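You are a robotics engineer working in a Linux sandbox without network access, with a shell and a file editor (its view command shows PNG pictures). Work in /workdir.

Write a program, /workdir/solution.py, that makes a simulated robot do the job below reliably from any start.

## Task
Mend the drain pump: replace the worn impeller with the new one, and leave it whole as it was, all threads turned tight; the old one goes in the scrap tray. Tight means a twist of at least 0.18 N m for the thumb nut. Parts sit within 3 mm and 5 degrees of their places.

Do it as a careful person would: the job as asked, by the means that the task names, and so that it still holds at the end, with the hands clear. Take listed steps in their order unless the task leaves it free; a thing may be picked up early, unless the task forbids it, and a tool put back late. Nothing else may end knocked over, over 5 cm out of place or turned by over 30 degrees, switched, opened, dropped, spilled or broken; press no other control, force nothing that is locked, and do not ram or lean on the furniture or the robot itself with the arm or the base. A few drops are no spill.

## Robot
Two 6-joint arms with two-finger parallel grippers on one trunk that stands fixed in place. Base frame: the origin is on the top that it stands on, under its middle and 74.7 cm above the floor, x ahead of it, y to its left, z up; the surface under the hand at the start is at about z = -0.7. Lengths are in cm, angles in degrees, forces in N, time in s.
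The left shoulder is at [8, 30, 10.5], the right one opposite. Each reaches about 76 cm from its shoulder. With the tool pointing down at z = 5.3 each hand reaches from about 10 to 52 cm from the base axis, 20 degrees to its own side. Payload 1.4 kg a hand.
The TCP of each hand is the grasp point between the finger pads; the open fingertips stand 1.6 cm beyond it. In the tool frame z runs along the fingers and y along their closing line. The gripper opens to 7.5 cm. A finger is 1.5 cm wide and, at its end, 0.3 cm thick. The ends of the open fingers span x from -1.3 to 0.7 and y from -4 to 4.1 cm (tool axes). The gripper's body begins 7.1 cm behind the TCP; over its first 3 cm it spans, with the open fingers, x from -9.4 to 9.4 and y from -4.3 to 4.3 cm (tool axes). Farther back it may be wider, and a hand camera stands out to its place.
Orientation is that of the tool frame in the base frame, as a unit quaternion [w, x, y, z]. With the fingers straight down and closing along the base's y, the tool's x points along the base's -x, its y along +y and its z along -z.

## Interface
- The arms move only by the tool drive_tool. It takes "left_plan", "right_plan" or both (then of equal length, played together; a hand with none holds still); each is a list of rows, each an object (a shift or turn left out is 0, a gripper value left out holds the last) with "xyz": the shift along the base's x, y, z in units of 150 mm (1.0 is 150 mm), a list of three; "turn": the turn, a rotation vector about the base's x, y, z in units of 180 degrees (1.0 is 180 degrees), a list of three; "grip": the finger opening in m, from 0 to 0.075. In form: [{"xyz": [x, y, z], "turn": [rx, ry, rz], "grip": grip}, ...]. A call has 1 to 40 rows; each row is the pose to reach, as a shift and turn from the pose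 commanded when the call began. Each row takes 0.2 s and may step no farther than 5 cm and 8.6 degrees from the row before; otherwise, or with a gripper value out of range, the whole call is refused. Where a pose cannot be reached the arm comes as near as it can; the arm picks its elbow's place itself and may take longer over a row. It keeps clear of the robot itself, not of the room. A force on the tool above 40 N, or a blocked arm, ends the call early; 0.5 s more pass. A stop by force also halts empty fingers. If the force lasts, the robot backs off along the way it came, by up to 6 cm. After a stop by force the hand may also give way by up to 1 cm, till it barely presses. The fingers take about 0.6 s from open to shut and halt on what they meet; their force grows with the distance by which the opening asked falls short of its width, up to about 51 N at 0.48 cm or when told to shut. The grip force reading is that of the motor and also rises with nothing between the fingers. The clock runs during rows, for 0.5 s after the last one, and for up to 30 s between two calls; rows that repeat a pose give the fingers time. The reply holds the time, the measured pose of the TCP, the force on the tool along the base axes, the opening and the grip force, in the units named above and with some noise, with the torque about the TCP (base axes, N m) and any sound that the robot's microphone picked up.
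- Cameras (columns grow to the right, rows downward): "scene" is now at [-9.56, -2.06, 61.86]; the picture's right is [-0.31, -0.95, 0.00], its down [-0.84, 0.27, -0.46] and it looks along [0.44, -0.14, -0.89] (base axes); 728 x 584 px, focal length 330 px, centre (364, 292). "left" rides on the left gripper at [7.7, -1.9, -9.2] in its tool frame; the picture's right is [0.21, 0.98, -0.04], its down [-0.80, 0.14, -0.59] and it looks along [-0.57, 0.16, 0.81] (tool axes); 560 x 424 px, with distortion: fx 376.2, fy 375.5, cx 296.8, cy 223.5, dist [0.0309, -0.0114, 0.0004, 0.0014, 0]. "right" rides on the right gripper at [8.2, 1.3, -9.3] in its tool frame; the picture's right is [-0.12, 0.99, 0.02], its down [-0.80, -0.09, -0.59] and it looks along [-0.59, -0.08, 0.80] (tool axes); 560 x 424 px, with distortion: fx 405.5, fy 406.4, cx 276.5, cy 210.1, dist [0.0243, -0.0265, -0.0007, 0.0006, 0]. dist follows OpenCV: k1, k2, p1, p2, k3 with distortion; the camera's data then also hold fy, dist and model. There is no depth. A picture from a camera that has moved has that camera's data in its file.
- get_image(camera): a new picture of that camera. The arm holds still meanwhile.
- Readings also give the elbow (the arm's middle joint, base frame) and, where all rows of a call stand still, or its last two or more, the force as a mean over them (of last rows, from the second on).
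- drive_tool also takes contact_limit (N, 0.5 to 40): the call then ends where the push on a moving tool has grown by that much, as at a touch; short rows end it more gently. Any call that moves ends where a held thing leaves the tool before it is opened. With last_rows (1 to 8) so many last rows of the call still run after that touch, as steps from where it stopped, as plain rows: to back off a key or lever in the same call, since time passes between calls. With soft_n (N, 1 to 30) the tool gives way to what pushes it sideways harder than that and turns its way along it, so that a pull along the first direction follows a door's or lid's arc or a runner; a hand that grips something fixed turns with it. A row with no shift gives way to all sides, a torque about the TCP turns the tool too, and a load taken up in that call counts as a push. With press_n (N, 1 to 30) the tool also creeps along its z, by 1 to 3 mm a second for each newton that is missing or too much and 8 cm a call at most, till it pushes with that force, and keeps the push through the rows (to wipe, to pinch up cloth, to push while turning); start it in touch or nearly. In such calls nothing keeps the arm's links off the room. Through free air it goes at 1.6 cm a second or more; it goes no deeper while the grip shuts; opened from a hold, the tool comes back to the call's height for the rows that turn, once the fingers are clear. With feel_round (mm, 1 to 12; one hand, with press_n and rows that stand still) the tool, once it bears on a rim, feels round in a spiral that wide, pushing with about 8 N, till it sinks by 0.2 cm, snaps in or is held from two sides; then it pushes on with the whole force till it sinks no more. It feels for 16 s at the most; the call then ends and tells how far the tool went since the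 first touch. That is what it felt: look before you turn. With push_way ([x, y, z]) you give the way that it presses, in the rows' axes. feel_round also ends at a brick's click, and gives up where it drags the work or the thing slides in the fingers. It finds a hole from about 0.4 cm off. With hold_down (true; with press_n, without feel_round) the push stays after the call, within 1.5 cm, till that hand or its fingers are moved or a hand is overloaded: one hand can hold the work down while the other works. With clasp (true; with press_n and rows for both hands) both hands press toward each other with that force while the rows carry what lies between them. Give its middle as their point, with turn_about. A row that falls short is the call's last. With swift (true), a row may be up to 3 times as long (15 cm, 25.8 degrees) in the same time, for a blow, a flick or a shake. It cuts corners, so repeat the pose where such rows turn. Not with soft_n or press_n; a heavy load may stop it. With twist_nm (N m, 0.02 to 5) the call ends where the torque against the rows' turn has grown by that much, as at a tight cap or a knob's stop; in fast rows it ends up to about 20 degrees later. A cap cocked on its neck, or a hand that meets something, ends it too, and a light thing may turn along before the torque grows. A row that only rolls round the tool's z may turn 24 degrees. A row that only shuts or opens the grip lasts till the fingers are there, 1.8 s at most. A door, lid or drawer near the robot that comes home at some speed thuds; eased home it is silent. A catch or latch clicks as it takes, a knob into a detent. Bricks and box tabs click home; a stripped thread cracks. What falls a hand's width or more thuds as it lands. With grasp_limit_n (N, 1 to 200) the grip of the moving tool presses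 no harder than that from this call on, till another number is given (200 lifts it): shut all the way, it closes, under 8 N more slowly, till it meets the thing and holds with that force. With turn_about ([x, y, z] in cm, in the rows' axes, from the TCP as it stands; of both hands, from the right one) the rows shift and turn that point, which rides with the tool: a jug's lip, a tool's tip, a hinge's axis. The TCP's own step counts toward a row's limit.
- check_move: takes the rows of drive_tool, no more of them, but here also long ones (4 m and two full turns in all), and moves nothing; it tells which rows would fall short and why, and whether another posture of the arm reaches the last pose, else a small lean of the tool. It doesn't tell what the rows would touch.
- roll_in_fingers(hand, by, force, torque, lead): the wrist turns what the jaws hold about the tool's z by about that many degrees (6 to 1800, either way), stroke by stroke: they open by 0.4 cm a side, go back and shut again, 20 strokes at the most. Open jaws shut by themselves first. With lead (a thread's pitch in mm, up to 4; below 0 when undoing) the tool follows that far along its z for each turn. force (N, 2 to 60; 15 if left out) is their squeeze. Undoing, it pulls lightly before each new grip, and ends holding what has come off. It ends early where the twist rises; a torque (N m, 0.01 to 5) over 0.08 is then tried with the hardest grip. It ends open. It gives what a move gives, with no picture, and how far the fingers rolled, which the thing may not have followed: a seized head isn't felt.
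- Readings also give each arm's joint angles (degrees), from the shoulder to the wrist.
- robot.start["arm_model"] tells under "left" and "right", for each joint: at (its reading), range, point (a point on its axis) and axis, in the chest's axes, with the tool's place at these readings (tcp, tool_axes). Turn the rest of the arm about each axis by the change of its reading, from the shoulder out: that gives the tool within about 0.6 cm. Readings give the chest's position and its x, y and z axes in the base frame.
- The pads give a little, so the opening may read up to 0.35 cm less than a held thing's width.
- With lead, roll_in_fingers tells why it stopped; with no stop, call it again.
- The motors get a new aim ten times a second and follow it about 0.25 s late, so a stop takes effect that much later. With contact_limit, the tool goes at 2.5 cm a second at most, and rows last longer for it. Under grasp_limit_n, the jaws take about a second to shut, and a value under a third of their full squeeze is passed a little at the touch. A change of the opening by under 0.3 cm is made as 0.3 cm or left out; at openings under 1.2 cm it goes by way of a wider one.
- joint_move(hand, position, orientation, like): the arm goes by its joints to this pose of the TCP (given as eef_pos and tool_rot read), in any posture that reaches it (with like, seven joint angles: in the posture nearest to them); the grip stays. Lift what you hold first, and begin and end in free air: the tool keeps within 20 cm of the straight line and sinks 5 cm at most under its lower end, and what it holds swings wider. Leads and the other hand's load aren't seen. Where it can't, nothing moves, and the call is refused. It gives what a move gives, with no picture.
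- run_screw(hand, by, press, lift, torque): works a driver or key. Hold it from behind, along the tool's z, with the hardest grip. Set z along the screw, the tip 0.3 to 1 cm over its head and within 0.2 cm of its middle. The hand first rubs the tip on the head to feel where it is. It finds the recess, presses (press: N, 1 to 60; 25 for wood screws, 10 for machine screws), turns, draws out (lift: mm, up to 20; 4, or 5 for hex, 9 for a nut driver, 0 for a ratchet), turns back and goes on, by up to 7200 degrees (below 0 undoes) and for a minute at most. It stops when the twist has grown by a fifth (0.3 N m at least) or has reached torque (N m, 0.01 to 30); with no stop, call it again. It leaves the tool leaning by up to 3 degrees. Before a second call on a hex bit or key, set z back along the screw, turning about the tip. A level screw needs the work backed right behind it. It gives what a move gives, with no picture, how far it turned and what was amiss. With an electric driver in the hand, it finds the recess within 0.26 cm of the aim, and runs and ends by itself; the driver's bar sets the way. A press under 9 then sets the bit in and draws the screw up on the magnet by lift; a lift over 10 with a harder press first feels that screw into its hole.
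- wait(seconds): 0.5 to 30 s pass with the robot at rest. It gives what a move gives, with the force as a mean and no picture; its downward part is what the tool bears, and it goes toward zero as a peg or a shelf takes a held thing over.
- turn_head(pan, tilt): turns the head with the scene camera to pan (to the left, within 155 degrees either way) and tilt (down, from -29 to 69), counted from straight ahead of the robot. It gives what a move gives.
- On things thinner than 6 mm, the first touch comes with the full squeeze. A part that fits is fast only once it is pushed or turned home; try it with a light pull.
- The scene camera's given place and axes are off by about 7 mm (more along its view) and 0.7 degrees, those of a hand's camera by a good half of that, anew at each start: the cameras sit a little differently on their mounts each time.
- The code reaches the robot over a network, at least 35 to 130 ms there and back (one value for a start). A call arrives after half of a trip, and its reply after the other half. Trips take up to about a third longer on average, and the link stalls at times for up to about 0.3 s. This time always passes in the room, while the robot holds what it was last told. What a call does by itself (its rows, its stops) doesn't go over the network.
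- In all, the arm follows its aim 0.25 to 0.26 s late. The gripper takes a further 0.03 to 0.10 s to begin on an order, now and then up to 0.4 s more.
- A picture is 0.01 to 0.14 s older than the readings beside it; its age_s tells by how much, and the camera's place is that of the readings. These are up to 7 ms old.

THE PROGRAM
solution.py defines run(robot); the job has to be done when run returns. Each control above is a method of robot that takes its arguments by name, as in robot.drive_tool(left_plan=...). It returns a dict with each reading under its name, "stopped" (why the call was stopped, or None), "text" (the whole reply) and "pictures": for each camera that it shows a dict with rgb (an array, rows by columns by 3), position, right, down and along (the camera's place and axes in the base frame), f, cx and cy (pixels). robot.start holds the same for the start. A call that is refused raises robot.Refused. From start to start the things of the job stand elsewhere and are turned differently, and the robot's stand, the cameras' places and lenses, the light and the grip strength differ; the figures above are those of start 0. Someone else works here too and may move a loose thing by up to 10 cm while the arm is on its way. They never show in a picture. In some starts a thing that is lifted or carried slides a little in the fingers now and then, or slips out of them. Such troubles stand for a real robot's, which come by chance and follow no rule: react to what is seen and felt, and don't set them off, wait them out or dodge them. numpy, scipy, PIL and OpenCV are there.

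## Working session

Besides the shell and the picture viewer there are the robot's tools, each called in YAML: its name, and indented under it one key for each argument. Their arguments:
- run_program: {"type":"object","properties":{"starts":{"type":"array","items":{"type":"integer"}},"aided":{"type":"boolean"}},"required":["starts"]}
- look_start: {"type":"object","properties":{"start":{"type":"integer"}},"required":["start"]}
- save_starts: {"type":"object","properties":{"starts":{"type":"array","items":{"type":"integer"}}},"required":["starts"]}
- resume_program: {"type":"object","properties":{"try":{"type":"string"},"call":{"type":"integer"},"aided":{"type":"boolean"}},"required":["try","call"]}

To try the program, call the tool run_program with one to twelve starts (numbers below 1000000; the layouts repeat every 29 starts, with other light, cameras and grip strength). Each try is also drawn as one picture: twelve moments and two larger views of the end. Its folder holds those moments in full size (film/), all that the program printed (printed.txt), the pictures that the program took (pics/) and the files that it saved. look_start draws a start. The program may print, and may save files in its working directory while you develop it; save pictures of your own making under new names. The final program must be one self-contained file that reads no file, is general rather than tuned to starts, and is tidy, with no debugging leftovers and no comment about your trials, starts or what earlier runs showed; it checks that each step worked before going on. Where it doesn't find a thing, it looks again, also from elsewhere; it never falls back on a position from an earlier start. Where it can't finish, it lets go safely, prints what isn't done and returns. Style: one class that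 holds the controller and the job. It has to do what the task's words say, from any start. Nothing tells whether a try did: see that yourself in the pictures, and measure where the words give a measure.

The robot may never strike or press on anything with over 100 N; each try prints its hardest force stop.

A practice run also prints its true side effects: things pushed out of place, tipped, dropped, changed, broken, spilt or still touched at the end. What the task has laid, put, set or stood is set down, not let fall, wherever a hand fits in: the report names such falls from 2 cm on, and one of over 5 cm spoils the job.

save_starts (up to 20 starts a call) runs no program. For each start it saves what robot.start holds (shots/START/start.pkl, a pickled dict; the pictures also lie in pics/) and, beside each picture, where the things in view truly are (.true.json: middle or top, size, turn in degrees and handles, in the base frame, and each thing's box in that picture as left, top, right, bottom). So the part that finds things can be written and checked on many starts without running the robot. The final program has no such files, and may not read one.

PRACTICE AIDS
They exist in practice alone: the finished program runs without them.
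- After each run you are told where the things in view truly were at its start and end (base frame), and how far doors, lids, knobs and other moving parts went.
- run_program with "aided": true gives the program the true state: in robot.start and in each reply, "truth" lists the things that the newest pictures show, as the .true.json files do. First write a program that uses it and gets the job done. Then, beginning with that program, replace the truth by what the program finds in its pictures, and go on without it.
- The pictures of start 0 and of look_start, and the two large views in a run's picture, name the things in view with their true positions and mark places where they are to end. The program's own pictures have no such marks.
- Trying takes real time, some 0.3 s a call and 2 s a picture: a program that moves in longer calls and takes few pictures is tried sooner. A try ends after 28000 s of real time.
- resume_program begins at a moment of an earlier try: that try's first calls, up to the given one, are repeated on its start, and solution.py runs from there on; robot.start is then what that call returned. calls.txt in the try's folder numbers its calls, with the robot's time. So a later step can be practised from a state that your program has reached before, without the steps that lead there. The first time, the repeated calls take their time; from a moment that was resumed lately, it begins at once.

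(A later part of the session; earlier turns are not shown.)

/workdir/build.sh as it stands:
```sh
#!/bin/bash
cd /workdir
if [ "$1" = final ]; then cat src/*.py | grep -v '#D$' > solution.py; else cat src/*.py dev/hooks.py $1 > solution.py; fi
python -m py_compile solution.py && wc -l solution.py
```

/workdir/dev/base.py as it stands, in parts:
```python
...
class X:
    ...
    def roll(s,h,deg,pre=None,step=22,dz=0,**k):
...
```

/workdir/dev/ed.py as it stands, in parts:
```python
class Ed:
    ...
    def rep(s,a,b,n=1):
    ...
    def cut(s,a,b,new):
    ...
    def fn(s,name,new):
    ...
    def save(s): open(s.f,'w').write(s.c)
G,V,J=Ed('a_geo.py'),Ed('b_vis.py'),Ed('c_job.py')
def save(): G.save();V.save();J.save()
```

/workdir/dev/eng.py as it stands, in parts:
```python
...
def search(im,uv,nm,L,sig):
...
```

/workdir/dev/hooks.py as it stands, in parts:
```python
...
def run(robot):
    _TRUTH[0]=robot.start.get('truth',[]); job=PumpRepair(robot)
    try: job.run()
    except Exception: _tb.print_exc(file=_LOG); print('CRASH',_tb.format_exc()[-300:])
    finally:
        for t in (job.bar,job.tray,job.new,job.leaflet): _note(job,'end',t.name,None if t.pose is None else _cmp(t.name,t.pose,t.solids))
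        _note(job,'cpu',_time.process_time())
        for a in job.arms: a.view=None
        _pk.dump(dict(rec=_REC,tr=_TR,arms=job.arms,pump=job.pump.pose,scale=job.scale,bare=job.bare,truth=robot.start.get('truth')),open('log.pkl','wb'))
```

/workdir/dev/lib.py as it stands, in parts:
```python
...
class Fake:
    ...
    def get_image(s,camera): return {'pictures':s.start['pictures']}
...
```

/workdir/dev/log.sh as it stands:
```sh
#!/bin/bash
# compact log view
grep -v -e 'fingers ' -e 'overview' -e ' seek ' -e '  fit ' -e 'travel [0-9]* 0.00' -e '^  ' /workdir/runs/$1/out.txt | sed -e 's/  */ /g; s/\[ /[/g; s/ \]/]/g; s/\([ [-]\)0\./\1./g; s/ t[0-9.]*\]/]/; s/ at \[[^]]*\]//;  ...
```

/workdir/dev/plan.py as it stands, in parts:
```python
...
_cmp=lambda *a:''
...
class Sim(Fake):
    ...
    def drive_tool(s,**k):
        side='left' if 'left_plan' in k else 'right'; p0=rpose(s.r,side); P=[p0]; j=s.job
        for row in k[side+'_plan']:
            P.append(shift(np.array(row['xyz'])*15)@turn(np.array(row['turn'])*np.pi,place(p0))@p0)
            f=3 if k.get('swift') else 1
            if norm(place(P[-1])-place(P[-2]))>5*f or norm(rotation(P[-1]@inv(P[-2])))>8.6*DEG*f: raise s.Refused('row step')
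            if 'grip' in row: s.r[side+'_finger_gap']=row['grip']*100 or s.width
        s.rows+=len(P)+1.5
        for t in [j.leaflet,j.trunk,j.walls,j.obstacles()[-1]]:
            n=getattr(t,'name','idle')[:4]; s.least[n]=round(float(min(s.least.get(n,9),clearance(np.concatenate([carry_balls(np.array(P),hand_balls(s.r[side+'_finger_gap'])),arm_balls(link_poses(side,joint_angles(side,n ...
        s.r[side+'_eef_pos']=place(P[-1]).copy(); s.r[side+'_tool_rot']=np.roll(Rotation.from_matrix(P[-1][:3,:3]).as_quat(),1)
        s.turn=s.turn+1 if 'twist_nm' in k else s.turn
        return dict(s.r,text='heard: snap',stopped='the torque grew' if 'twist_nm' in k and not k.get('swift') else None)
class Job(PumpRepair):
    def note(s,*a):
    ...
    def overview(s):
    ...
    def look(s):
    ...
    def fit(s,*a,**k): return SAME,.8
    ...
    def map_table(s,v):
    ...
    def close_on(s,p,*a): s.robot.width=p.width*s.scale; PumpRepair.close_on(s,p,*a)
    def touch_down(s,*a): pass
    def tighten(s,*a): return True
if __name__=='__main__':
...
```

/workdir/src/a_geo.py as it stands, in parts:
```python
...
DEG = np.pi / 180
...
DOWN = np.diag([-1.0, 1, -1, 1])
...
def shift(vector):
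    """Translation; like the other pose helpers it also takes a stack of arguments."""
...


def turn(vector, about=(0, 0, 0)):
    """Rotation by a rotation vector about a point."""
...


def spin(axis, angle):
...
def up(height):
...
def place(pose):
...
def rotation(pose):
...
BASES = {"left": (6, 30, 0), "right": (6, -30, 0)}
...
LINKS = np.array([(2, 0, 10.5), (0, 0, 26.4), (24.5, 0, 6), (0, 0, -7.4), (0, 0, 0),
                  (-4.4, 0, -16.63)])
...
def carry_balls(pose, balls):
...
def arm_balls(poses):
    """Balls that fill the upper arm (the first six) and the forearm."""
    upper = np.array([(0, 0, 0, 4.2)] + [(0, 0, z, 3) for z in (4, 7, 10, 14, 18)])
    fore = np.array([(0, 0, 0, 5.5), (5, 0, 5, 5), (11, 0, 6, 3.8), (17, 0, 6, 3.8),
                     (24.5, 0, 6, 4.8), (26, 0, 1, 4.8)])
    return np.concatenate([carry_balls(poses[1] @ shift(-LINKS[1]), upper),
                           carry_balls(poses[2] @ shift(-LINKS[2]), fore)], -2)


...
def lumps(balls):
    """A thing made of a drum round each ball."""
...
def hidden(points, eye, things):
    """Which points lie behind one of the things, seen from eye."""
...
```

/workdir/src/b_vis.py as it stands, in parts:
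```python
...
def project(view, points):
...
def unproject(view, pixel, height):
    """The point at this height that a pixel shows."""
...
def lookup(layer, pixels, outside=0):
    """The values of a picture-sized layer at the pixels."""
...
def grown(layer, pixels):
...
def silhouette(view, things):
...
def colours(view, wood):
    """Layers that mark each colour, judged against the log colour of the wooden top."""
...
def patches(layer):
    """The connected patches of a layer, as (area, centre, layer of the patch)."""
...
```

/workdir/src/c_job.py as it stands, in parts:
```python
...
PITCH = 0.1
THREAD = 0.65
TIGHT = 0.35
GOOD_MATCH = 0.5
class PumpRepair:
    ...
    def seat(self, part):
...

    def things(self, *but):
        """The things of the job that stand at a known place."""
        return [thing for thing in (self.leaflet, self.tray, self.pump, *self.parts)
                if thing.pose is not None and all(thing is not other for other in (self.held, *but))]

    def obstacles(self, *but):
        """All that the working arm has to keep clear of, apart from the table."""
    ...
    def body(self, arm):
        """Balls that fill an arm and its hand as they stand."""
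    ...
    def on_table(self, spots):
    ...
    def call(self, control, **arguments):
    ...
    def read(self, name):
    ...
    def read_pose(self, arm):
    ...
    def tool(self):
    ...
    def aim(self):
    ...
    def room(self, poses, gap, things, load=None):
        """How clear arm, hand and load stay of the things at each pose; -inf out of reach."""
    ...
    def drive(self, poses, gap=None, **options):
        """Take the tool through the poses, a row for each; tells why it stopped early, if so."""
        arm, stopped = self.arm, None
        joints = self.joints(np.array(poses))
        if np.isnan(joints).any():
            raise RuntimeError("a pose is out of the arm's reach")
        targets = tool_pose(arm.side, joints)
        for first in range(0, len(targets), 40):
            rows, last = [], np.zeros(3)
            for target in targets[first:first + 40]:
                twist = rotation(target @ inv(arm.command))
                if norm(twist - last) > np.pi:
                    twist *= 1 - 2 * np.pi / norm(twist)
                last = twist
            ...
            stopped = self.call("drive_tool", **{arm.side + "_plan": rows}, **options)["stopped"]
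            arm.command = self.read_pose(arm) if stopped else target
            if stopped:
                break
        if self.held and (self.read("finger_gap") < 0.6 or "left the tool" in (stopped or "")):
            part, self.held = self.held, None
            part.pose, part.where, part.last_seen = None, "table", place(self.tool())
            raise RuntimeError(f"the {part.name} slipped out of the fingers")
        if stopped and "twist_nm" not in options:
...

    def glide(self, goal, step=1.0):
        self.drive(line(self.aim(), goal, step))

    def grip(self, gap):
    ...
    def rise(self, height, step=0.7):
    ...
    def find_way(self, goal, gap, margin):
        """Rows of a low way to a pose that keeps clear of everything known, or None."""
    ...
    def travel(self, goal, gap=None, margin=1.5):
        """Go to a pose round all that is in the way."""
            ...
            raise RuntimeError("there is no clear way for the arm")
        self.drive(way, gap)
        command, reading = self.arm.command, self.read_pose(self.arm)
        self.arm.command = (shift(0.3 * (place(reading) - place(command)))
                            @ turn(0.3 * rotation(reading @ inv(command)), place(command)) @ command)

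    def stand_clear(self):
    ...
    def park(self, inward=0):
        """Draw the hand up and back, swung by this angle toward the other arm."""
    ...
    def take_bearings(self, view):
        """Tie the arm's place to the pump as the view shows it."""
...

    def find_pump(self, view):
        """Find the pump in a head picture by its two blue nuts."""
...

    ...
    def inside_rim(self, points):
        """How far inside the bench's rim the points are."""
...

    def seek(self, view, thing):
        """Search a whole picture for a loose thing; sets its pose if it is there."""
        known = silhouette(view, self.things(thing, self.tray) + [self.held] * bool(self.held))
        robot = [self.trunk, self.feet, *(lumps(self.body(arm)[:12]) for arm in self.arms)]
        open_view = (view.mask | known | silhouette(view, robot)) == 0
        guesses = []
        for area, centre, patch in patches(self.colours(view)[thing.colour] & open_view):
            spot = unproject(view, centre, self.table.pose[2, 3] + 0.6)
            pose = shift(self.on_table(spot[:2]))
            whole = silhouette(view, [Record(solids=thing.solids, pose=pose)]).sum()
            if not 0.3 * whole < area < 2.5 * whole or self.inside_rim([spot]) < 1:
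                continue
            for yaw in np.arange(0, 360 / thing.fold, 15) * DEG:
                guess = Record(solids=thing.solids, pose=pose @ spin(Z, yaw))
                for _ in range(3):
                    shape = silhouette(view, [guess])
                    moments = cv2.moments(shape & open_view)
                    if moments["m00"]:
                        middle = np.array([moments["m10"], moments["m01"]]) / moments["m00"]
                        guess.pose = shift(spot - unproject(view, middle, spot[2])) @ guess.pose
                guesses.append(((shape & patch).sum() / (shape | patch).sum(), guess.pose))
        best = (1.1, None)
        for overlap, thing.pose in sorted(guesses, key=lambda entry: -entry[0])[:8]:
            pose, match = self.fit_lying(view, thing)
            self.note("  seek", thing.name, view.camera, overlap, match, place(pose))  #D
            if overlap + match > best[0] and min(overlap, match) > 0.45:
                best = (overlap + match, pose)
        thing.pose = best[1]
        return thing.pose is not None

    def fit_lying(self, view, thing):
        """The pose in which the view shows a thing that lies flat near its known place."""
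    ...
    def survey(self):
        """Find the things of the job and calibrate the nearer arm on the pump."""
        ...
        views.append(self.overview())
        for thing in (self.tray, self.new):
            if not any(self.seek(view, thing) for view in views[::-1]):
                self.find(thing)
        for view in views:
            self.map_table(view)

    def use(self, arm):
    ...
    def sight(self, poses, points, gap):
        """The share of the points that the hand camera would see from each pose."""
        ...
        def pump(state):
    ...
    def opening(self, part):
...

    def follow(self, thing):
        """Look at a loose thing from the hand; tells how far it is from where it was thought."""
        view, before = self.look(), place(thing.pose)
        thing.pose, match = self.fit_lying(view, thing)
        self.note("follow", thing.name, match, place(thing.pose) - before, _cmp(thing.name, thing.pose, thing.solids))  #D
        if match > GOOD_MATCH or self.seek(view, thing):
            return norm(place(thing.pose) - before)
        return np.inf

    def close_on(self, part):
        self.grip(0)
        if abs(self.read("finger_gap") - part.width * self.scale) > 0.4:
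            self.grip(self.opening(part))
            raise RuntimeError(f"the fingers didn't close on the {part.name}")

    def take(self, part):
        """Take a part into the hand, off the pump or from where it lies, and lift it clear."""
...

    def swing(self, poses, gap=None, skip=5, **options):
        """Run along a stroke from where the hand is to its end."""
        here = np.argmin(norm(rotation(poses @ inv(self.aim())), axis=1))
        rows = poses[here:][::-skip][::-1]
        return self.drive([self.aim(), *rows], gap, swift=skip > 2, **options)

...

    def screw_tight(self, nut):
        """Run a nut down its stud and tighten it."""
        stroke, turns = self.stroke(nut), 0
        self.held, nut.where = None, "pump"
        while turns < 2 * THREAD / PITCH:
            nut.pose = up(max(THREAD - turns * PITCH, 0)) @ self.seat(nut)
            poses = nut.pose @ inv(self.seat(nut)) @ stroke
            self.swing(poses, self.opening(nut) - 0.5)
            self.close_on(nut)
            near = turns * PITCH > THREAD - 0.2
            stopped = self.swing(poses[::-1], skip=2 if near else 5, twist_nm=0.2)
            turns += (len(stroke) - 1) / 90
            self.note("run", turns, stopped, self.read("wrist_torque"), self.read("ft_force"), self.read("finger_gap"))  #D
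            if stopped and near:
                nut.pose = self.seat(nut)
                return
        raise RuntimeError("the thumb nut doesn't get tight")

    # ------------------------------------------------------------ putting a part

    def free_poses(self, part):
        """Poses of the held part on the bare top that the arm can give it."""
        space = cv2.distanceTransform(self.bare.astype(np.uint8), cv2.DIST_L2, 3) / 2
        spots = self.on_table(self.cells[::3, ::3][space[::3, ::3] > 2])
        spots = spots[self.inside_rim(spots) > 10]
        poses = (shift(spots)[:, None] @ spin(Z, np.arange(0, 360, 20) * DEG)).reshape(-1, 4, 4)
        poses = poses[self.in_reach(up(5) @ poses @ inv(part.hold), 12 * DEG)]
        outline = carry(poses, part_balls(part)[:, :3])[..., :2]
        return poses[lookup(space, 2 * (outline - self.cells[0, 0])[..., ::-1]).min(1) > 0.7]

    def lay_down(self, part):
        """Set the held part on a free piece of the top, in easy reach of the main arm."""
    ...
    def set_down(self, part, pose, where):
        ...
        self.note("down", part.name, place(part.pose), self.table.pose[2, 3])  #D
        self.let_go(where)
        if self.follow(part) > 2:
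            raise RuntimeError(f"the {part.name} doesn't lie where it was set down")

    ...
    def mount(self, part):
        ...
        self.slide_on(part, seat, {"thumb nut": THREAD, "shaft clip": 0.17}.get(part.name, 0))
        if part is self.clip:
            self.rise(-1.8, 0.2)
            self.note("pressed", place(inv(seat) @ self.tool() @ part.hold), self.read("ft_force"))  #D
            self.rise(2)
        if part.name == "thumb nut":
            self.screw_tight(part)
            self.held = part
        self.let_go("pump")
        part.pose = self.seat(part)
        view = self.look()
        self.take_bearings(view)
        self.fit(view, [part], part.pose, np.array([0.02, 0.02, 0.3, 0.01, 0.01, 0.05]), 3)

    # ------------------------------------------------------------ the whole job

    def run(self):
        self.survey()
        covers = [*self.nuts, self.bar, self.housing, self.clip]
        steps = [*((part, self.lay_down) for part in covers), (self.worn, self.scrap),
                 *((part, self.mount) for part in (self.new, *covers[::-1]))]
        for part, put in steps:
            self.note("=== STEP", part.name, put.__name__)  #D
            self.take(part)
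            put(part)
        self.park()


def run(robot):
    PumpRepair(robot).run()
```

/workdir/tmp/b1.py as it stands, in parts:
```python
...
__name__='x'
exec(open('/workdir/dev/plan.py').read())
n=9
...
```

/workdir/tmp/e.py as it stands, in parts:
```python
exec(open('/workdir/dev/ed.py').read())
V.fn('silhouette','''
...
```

View /workdir/tmp/s.png

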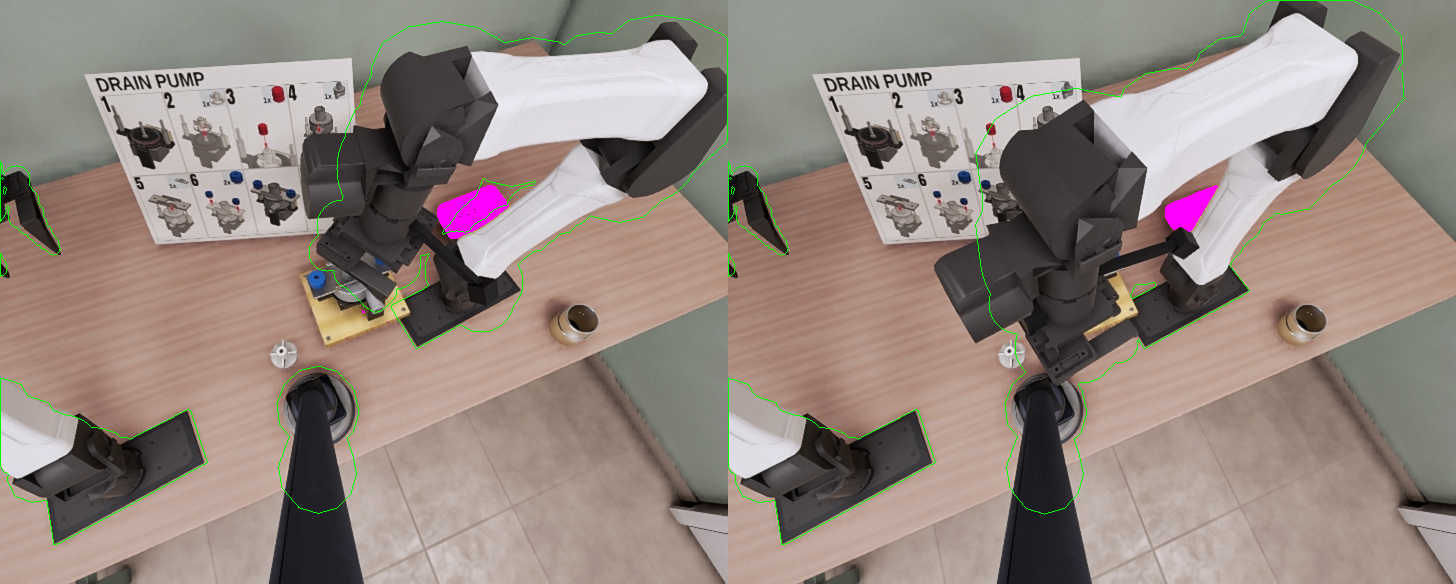

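```bash
cd /workdir && bash dev/log.sh 019_start16 200 | grep -e ' run ' -e 'hold thumb' | tail -22 | sed 's/stopped in \(row [0-9]*\).*one/\1/' | cut -c1-120; tail -8 runs/019_start16/calls.txt | cut -c1-150; cat > solution.py <<'E'
import numpy as np
from scipy.spatial.transform import Rotation as R
def run(robot):
    def yaw(r): 
        m=R.from_quat(np.roll(r['right_tool_rot'],-1)).as_matrix(); return round(np.degrees(np.arctan2(m[1,0],m[0,0])),1)
    def mv(deg,g=None,step=6,**k):
        n=int(abs(deg)/step)+1
        rows=[{'turn':[0,0,deg/180*(i+1)/n]} for i in range(n)]
        rows+=[dict(rows[-1])]*2
        if g is not None: rows[0]['grip']=g
        return robot.drive_tool(right_plan=rows,**k)
    def show(tag,r):
        t=robot.get_image(camera='right')['truth']
        t=min((x for x in t if x['name']=='thumb nut'),key=lambda x:np.linalg.norm(np.subtract(x['centre'],r['right_eef_pos'])))
        print(tag,yaw(r),r['right_wrist_torque'][2],r['right_finger_gap'],t['yaw'],t['centre'][2],[l for l in r['text'].split('\n') if 'heard' in l],(r['stopped'] or '')[:50])
    show('s',mv(0)); mv(0,.036); show('open',mv(0))
    j=robot.start['right_joint angles']; print(j)
    mv(min(200,abs(-105-j[6])) if False else 100); mv(0,0.); show('shut',mv(0))
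    for i in range(22): show(i,mv(-7))
E
```

```text
[305] run 1.38 None [.03, -.6, -.01] [-.7, .8, -.1] 2.51
[308] run 2.07 None [-.05, -.13, .05] [.9, 2.0, -.1] 2.46
[311] run 2.76 None [.29, -.52, .02] [-.4, .7, .4] 2.46
[314] run 3.44 None [-.06, -.1, .08] [1.2, .6, 1.4] 2.46
[317] run 4.13 None [-.07, .01, .07] [2.3, 1.0, 1.5] 2.48
[320] run 4.82 None [.2, -.5, .06] [-.9, -.9, .0] 2.48
[323] run 5.51 None [.11, .5, .05] [4.9, .1, 1.2] 2.43
[326] run 6.20 None [.32, -.31, .05] [-.3, -.8, .2] 2.46
[329] run 6.89 row 30 [-.34, .2, -.13] [-.7, 1.9, .1] 2.51
[341] hold thumb nut .84 .84 [-.15 -.01 2.06] [-1. .08] err [-.17 -.01 .16] yaw 79.7/-115.0 tilt 1.6/0
[343] hold thumb nut .89 .89 [-.14 -.01 2.06] [-1.52 .19] err [.35 -.03 .17] yaw 20.9/-174.0 tilt .6/1
[347] hold thumb nut .85 .85 [-.13 -.02 2.05] [-1.58 .34] err [.33 .07 .08] yaw 20.4/-174.0 tilt .8/1
[353] run .70 None [-.31, -.33, .01] [.1, .9, -.3] 2.46
[356] run 1.40 None [.01, .68, .04] [3.2, -2.0, 2.8] 2.48
[359] run 2.10 None [-.25, -.45, .04] [-.8, 2.3, .0] 2.46
[362] run 2.80 None [-.22, .17, .01] [2.1, .4, 1.8] 2.46
[365] run 3.50 None [-.12, -.05, .07] [.4, -2.3, .0] 2.51
[368] run 4.20 None [-.19, .31, .05] [2.5, -.4, 1.3] 2.43
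[371] run 4.90 None [-.01, .22, .05] [2.3, -1.3, .3] 2.48
[374] run 5.60 None [.03, -.24, .02] [1.5, .4, -.7] 2.46
[377] run 6.30 None [.03, .65, .07] [5.1, .1, .3] 2.46
[380] run 7.00 row 19 [-.27, -.12, -.05] [-.2, .9, .0] 2.51
377 680.2 s drive_tool
378 683.9 s drive_tool
379 685.0 s drive_tool
380 692.5 s drive_tool
381 693.5 s drive_tool
382 695.0 s drive_tool
383 695.1 s get_image
384 696.5 s drive_tool
```

resume_program:
  try: "019_start10"
  call: 373
  aided: true

```text
start 10: the program ran to its end; ended at 659 s after 53 calls; force stops 0; side effects: dp nut b is still touched; picture: runs/020_start10/film.png
truly, at the start (base frame, cm): new impeller middle [30.7, -15.9, 0.8], turned -102.0 degrees; pump housing middle [21.4, -34.2, 8.4], turned -84.0 degrees; clamp bar middle [22.9, -34.1, 9.1], turned -84.0 degrees; thumb nut middle [22.4, -29.0, 9.9], turned -84.0 degrees; thumb nut middle [23.5, -39.1, 9.9], turned -152.0 degrees; scrap top [31.5, -58.4, 0.0], turned -90.0 degrees; trim sleeve middle [10.6, -64.3, 2.5], turned -101.0 degrees; scrap tray middle [31.5, -58.4, 1.1], turned -90.0 degrees; dust filter middle [54.8, -66.5, 0.5], turned -57.0 degrees
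truly, at the end (base frame, cm): new impeller middle [22.9, -34.1, 6.7], turned -172.0 degrees; pump housing middle [21.4, -34.2, 8.4], turned -84.0 degrees; clamp bar middle [22.8, -34.0, 9.1], turned -84.0 degrees; thumb nut middle [22.4, -29.0, 9.9], turned 4.0 degrees; thumb nut middle [23.5, -39.1, 9.9], turned -45.0 degrees; worn impeller middle [31.6, -56.3, 1.2], turned -106.0 degrees; scrap top [31.5, -58.4, 0.0], turned -90.0 degrees; scrap tray middle [31.5, -58.4, 1.1], turned -90.0 degrees; trim sleeve middle [10.6, -64.3, 2.5], turned -101.0 degrees; leaflet middle [51.4, -26.8, 13.4], turned -72.0 degrees; dust filter middle [54.8, -66.5, 0.5], turned -57.0 degrees
s 159.7 -0.07 2.28 -2.0 9.9 [] 
open 160.2 -0.02 3.56 -2.0 9.9 [] 
[-26.4, -8.5, 0.0, 115.0, 71.2, 91.2, -6.0]
shut -99.5 0.0 2.31 -2.0 9.9 [] 
0 -105.0 0.21 2.28 -6.0 9.9 [] 
1 -111.4 0.19 2.28 -10.0 9.9 [] 
2 -118.2 0.26 2.24 -14.0 9.9 [] 
3 -124.5 0.3 2.24 -18.0 9.9 [] 
4 -131.2 0.4 2.24 -24.0 9.9 [] 
5 -137.3 0.5 2.24 -29.0 9.9 [] 
6 -143.9 0.54 2.28 -35.0 9.9 [] 
7 -150.3 0.54 2.28 -39.0 9.9 [] 
8 -158.6 0.44 2.31 -40.0 9.9 [] 
9 -166.7 0.27 2.31 -40.0 9.9 [] 
10 -173.6 0.22 2.28 -40.0 9.9 [] 
11 -179.1 0.54 2.24 -41.0 9.9 [] 
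12 174.8 0.58 2.28 -42.0 9.9 [] 
13 166.7 0.44 2.31 -42.0 9.9 [] 
14 158.6 0.27 2.28 -42.0 9.9 [] 
15 151.6 0.35 2.24 -43.0 9.9 [] 
16 146.5 0.53 2.28 -43.0 9.9 [] 
17 139.5 0.5 2.31 -44.0 9.9 [] 
18 131.3 0.35 2.31 -44.0 9.9 [] 
19 123.7 0.25 2.28 -44.0 9.9 [] 
20 117.9 0.43 2.28 -45.0 9.9 [] 
21 111.7 0.56 2.31 -45.0 9.9 []
```

```bash
cd /workdir
python - <<'E'
exec(open('/workdir/dev/ed.py').read())
G.rep('''    fore = np.array([(0, 0, 0, 5.5), (5, 0, 5, 5), (11, 0, 6, 3.8), (17, 0, 6, 3.8),
                     (24.5, 0, 6, 4.8), (26, 0, 1, 4.8)])
    return np.concatenate([carry_balls(poses[1] @ shift(-LINKS[1]), upper),
                           carry_balls(poses[2] @ shift(-LINKS[2]), fore)], -2)
''','''    fore = np.array([(0, 0, 0, 5.5), (5, 0, 5, 5), (11, 0, 6, 3.8), (17, 0, 6, 3.8), (24.5, 0, 6, 4.8)])
    wrist = np.array([(0, 0, 1, 4.2), (6, 0, 0, 4)])
    return np.concatenate([carry_balls(poses[1] @ shift(-LINKS[1]), upper),
                           carry_balls(poses[2] @ shift(-LINKS[2]), fore),
                           carry_balls(poses[3], wrist)], -2)
''')
G.rep("the upper arm (the first six) and the forearm.","the upper arm (the first six), the forearm and the wrist.")
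J.rep('''            arm.command = self.read_pose(arm) if stopped else target
''','''            arm.command = self.read_pose(arm) if stopped else target
            if "short by" in self.reading["text"]:
                self.trust_reading(1)
''')
J.rep('''        if self.held and (self.read("finger_gap") < 0.6 or "left the tool" in (stopped or "")):
            part, self.held = self.held, None
            part.pose, part.where, part.last_seen = None, "table", place(self.tool())
''','''        if self.held and self.read("finger_force") < 15:
            self.call("wait", seconds=1.5)
        if self.held and self.read("finger_gap") < 0.6:
            part, self.held = self.held, None
            part.pose, part.where = self.tool() @ part.hold, "table"
            self.miss(part)
''')
J.rep('''        self.drive(way, gap)
        command, reading = self.arm.command, self.read_pose(self.arm)
        self.arm.command = (shift(0.3 * (place(reading) - place(command)))
                            @ turn(0.3 * rotation(reading @ inv(command)), place(command)) @ command)
''','''        self.drive(way, gap)
        self.trust_reading(0.3)
''')
J.rep('''    def glide(self''','''    def trust_reading(self, share):
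        """Keep the tally of the commanded pose from drifting away from the measured one."""
        command, reading = self.arm.command, self.read_pose(self.arm)
        self.arm.command = (shift(share * (place(reading) - place(command)))
                            @ turn(share * rotation(reading @ inv(command)), place(command)) @ command)

    def glide(self''')
J.rep('''    def things(self, *but):''','''    def miss(self, thing):
        """Forget the pose of a thing that isn't where it was, but for the search."""
        thing.pose, thing.last_seen = None, thing.pose

    def things(self, *but):''')
J.fn('seek','''
    def seek(self, view, thing):
        """Search a whole picture for a loose thing; sets its pose if it is there."""
        known = silhouette(view, self.things(thing, self.tray) + [self.held] * bool(self.held))
        robot = [self.trunk, self.feet, *(lumps(self.body(arm)[:11]) for arm in self.arms)]
        open_view = (view.mask | known | silhouette(view, robot)) == 0
        guesses = []
        for area, centre, patch in patches(self.colours(view)[thing.colour] & open_view):
            spot = unproject(view, centre, self.table.pose[2, 3] + 0.6)
            pose = shift(self.on_table(spot[:2]))
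            whole = silhouette(view, [Record(solids=thing.solids, pose=pose)]).sum()
            if not 0.3 * whole < area < 2.5 * whole or self.inside_rim([spot]) < 1:
                continue
            for yaw in np.arange(0, 360 / thing.fold, 15) * DEG:
                guess = Record(solids=thing.solids, pose=pose @ spin(Z, yaw))
                for _ in range(3):
                    shape = silhouette(view, [guess])
                    moments = cv2.moments(shape & open_view)
                    if moments["m00"]:
                        middle = np.array([moments["m10"], moments["m01"]]) / moments["m00"]
                        guess.pose = shift(spot - unproject(view, middle, spot[2])) @ guess.pose
                guesses.append(((shape & patch).sum() / (shape | patch).sum(), guess.pose))
        best = (1.1, None)
        for overlap, thing.pose in sorted(guesses, key=lambda entry: -entry[0])[:8]:
            pose, match = self.fit_lying(view, thing)
            self.note("  seek", thing.name, view.camera, overlap, match, place(pose))  #D
            if overlap + match > best[0] and min(overlap, match) > 0.45:
                best = (overlap + match, pose)
        thing.pose = best[1]
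        return thing.pose is not None
''')
J.fn('find','''
    def inspect(self, spot):
        """Bring the hand camera to where it has a clear view of a spot, if there is such a place."""
        gap, base = max(self.read("finger_gap"), 6 * (not self.held)), BASES[self.arm.side]
        points = spot + 2.5 * np.array([0 * X, X, -X, Y, -Y])
        ways = spin(Z, self.random.uniform(0, 2 * np.pi, 600)) @ spin(Y, self.random.uniform(-0.5, 0.3, 600))
        poses = shift(spot) @ ways @ shift(self.random.uniform((-22, 0, 7), (0, 0, 20), (600, 3))) @ DOWN
        poses = poses[self.room(poses, gap, [self.table, *self.obstacles()], self.held) > 2.5]
        clear = [1 - hidden(points, place(pose @ self.arm.mount), self.obstacles()).mean() for pose in poses]
        worth = self.sight(poses, points, gap) * clear - 0.01 * norm(place(poses) - spot, axis=1)
        for pose in poses[np.argsort(-worth)[:3]]:
            if self.find_way(pose, gap, 4) is not None:
                return self.travel(pose, None if self.held else gap, 4)

    def find(self, thing):
        """Look for a loose thing wherever the top isn't seen bare, first where its colour shows."""
        spots = self.on_table(self.cells)
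        hope = -0.2 * norm(spots - place(thing.last_seen), axis=2)
        unseen, tinted = self.inside_rim(spots) > 1, False
        for _ in range(12):
            views = self.look(), self.overview()
            if any(self.seek(view, thing) for view in views):
                self.note("found", thing.name, _cmp(thing.name, thing.pose, thing.solids))  #D
                return self.map_table(views[1])
            for view in views:
                layers, pixels = self.colours(view), project(view, spots)
                known = grown(silhouette(view, self.things()), 2)
                unseen &= lookup(layers["wood"] > (known | view.mask), pixels) == 0
                tinted |= lookup(layers[thing.colour] > (known | view.mask), pixels) > 0
            space = cv2.distanceTransform(unseen.astype(np.uint8), cv2.DIST_L2, 3)
            worth = np.minimum(space, 3) + 5 * cv2.blur(1.0 * (tinted & unseen), (3, 3)) + hope
            spot = spots.reshape(-1, 3)[np.where(unseen, worth, -np.inf).argmax()]
            self.note("inspect", thing.name, spot)  #D
            unseen &= norm(spots - spot, axis=2) > 5
            self.inspect(spot + 2 * Z)
        raise RuntimeError(f"the {thing.name} is not to be seen")
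'''.replace('gap, base = max(self.read("finger_gap"), 6 * (not self.held)), BASES[self.arm.side]','gap = self.read("finger_gap") if self.held else 7.5'))
J.rep('''        for thing in (self.tray, self.new):
            if not any(self.seek(view, thing) for view in views[::-1]):
                self.find(thing)
        for view in views:
            self.map_table(view)
''','''        missing = [thing for thing in (self.tray, self.new)
                   if not any(self.seek(view, thing) for view in views[::-1])]
        for view in views:
            self.map_table(view)
        for thing in missing:
            thing.last_seen = self.pump.pose
            self.find(thing)
''')
J.fn('follow','''
    def follow(self, thing):
        """Look at a loose thing from the hand; tells how far it is from where it was thought."""
        view, before, fits = self.look(), thing.pose, []
        for yaw in range(0, 90, 15) if thing.fold == 4 else [0]:
            thing.pose = before @ spin(Z, yaw * DEG)
            fits.append(self.fit_lying(view, thing))
        thing.last_seen = before
        thing.pose, match = max(fits, key=lambda fit: fit[1])
        self.note("follow", thing.name, match, self.tint(view, thing), place(thing.pose) - place(before), _cmp(thing.name, thing.pose, thing.solids))  #D
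        if (match > GOOD_MATCH and self.tint(view, thing) > 0.2) or self.seek(view, thing):
            return norm(place(thing.pose) - place(before))
        return np.inf
''')
J.rep('''    def find_pump(self''','''    def tint(self, view, thing):
        """The share of a thing's outline that has its colour in the view."""
        inside = silhouette(view, [thing]) > view.mask
        return self.colours(view)[thing.colour][inside].sum() / (inside.sum() + 1)

    def find_pump(self''')
J.fn('screw_tight','''
    def screw_tight(self, nut):
        """Run a nut down its stud till it resists, then tighten it."""
        stroke, turns, snug = self.stroke(nut), 0, False
        self.held, nut.where = None, "pump"
        while turns < 2 * THREAD / PITCH:
            nut.pose = up(max(THREAD - turns * PITCH, 0)) @ self.seat(nut)
            poses = nut.pose @ inv(self.seat(nut)) @ stroke
            self.swing(poses, self.opening(nut) - 0.5)
            self.close_on(nut)
            if snug and self.tighten(poses[::-1][:20]):
                return
            snug = self.swing(poses[::-1], twist_nm=0.2) or self.read("wrist_torque")[2] > 0.18
            turns += (len(stroke) - 1) / 90
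            self.note("run", turns, bool(snug), self.read("wrist_torque")[2])  #D
        raise RuntimeError("the thumb nut doesn't get tight")

    def tighten(self, poses):
        """Turn a gripped nut on in small steps; tells whether the twist got to TIGHT and stayed."""
        twists = [0]
        for pose in poses:
            self.drive([pose] * 3)
            twists.append(self.read("wrist_torque")[2])
            if min(twists[-2:]) >= TIGHT:
                self.note("tight", twists)  #D
                return True
        self.note("not tight", twists)  #D
        return False
''')
J.rep("TIGHT = 0.35","TIGHT = 0.33")
J.rep('''    def swing(self, poses, gap=None, skip=5, **options):''','''    def swing(self, poses, gap=None, **options):''')
J.rep('''        rows = poses[here:][::-skip][::-1]
        return self.drive([self.aim(), *rows], gap, swift=skip > 2, **options)''','''        return self.drive([self.aim(), *poses[here:][::-5][::-1]], gap, swift=True, **options)''')
J.rep('''        self.let_go(where)
''','''        self.let_go(part, where)
''')
J.fn('let_go','''
    def let_go(self, part, where):
        self.held, part.where = None, where
        self.grip(self.opening(part))
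        self.rise(part.free)
''')
J.cut('''        if part is self.clip:
            self.rise(-1.8, 0.2)''','''    # ------------------------------------------------------------ the whole job''','''        if part is self.clip:
            self.press_home()
        if part.name == "thumb nut":
            self.screw_tight(part)
        part.pose = self.seat(part)
        self.let_go(part, "pump")
        self.check_seat(part)

    def press_home(self):
        """Press the held clip down, harder and harder, till it snaps on."""
        for steps in range(1, 10):
            self.rise(-0.4, 0.2)
            self.note("press", steps, self.tool()[2, 3], self.read("ft_force"))  #D
            if "snap" in self.reading["text"]:
                return self.rise(0.4 * steps + 0.3)
            if self.read("ft_force")[2] > 32:
                break
        raise RuntimeError("the shaft clip doesn't snap on")

    def check_seat(self, part):
        """See that a part sits in its place on the pump."""
        view = self.look()
        self.take_bearings(view)
        motion, match = self.fit(view, [part], part.pose, np.repeat((0.1, 1.5 * DEG), 3), 3)
        error = inv(part.pose) @ motion @ part.pose
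        self.note("seated", part.name, match, self.tint(view, part), place(error), rotation(error) / DEG, _cmp(part.name, part.pose, part.solids))  #D
        if match < GOOD_MATCH or self.tint(view, part) < 0.2 or norm(place(error)) > 0.3:
            part.where = "table"
            self.miss(part)
            raise RuntimeError(f"the {part.name} doesn't sit in its place")

''')
J.fn('run','''
    def back_off(self, part):
        """After a mishap, draw the hand clear of the work and empty it."""
        if not self.held:
            self.grip(self.opening(part))
        near_pump = norm((place(self.tool()) - place(self.pump.pose))[:2]) < 8
        floor = (self.seat(part) if near_pump else self.table.pose)[2, 3]
        self.rise(max(floor + (part.free + part.tips + 2) * self.scale - self.aim()[2, 3], 0))
        if self.held:
            self.lay_down(part)

    def move(self, part, put):
        """Take a part and put it in its next place, afresh as often as something goes wrong."""
        for attempt in range(8):
            try:
                if attempt:
                    self.back_off(part)
                self.take(part)
                return put(part)
            except RuntimeError as mishap:
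                print(f"Mishap: {mishap}.")
                self.note("MISHAP", mishap, [f.name for f in _tb.extract_tb(mishap.__traceback__)][1:], place(self.tool()))  #D
        raise RuntimeError(f"the {part.name} could not be put in its place")

    def run(self):
        self.survey()
        covers = [*self.nuts, self.bar, self.housing, self.clip]
        steps = [*((part, self.lay_down) for part in covers), (self.worn, self.scrap),
                 *((part, self.mount) for part in (self.new, *covers[::-1]))]
        for part, put in steps:
            self.note("=== STEP", part.name, put.__name__)  #D
            self.move(part, put)
        self.park()
''')
save()
c=open('/workdir/dev/plan.py').read()
c=c.replace("    def touch_down(s,*a): pass","    def touch_down(s,*a): pass\n    def tint(s,*a): return 1").replace("s.r[side+'_eef_pos']=place","s.r[side+'_finger_force']=50; s.r[side+'_eef_pos']=place").replace("if 'twist_nm' in k and not k.get('swift') else","if 'twist_nm' in k and s.turn%9==0 else")
open('/workdir/dev/plan.py','w').write(c)
c=open('/workdir/dev/hooks.py').read()
c=c.replace("_tb.format_exc()[-300:]","_tb.format_exc()[-120:]")
open('/workdir/dev/hooks.py','w').write(c)
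E
export OMP_NUM_THREADS=1 OPENBLAS_NUM_THREADS=1
(timeout 560 python dev/plan.py 0 $(seq 0 14) > tmp/p1.txt 2>&1 &) ; timeout 560 python dev/plan.py 0 $(seq 15 28) > tmp/p2.txt 2>&1; sleep 15; cat tmp/p1.txt tmp/p2.txt | sed 's/[a-z]*([^)]*)//g'; bash build.sh
```

```text
0 r 546s cpu8  | S244  S240    
1 r 550s cpu8  | S252  S244    
2 r 568s cpu8 leaf1.2 | S252  S244    
3 l 557s cpu8  | S244  S256    
4 r 550s cpu9  | S248  S240    
5 r 533s cpu7  | S244  S248    
6 r 555s cpu8  | S248  S244    
7 l 528s cpu7  | S240  S248    
8 r 569s cpu9 leaf1.3 trun1.1 | S252  S244    
9 r 581s cpu11 leaf-0.5 | T43/0.0 S220  S248    
10 r 547s cpu9  | S252  S252    
11 l 521s cpu7  | S240  S248    
12 r 534s cpu7  | S248  S244    
13 r 529s cpu7  | S244  S240    
14 l 561s cpu8 leaf1.1 | S248  S252    
15 l 554s cpu8  | S248  S92    
16 r 548s cpu8  | S256  S248    
17 r 553s cpu8  | S248  S248    
18 l 526s cpu7  | S240  S252    
19 r 559s cpu8  | S244  S240    
20 l 550s cpu8  | S248  S256    
21 r 573s cpu8  | S252  S244    
22 r 539s cpu9  | S236  S248    
23 r 550s cpu8  | S260  S248    
24 l 536s cpu8 idle0.3 | S244  S252    
25 r 536s cpu8  | S248  S240    
26 l 535s cpu8 idle1.8 | S240  S252    
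27 l 558s cpu8  | S248  S252    
28 r 536s cpu8  | S248  S244    
1540 solution.py
```

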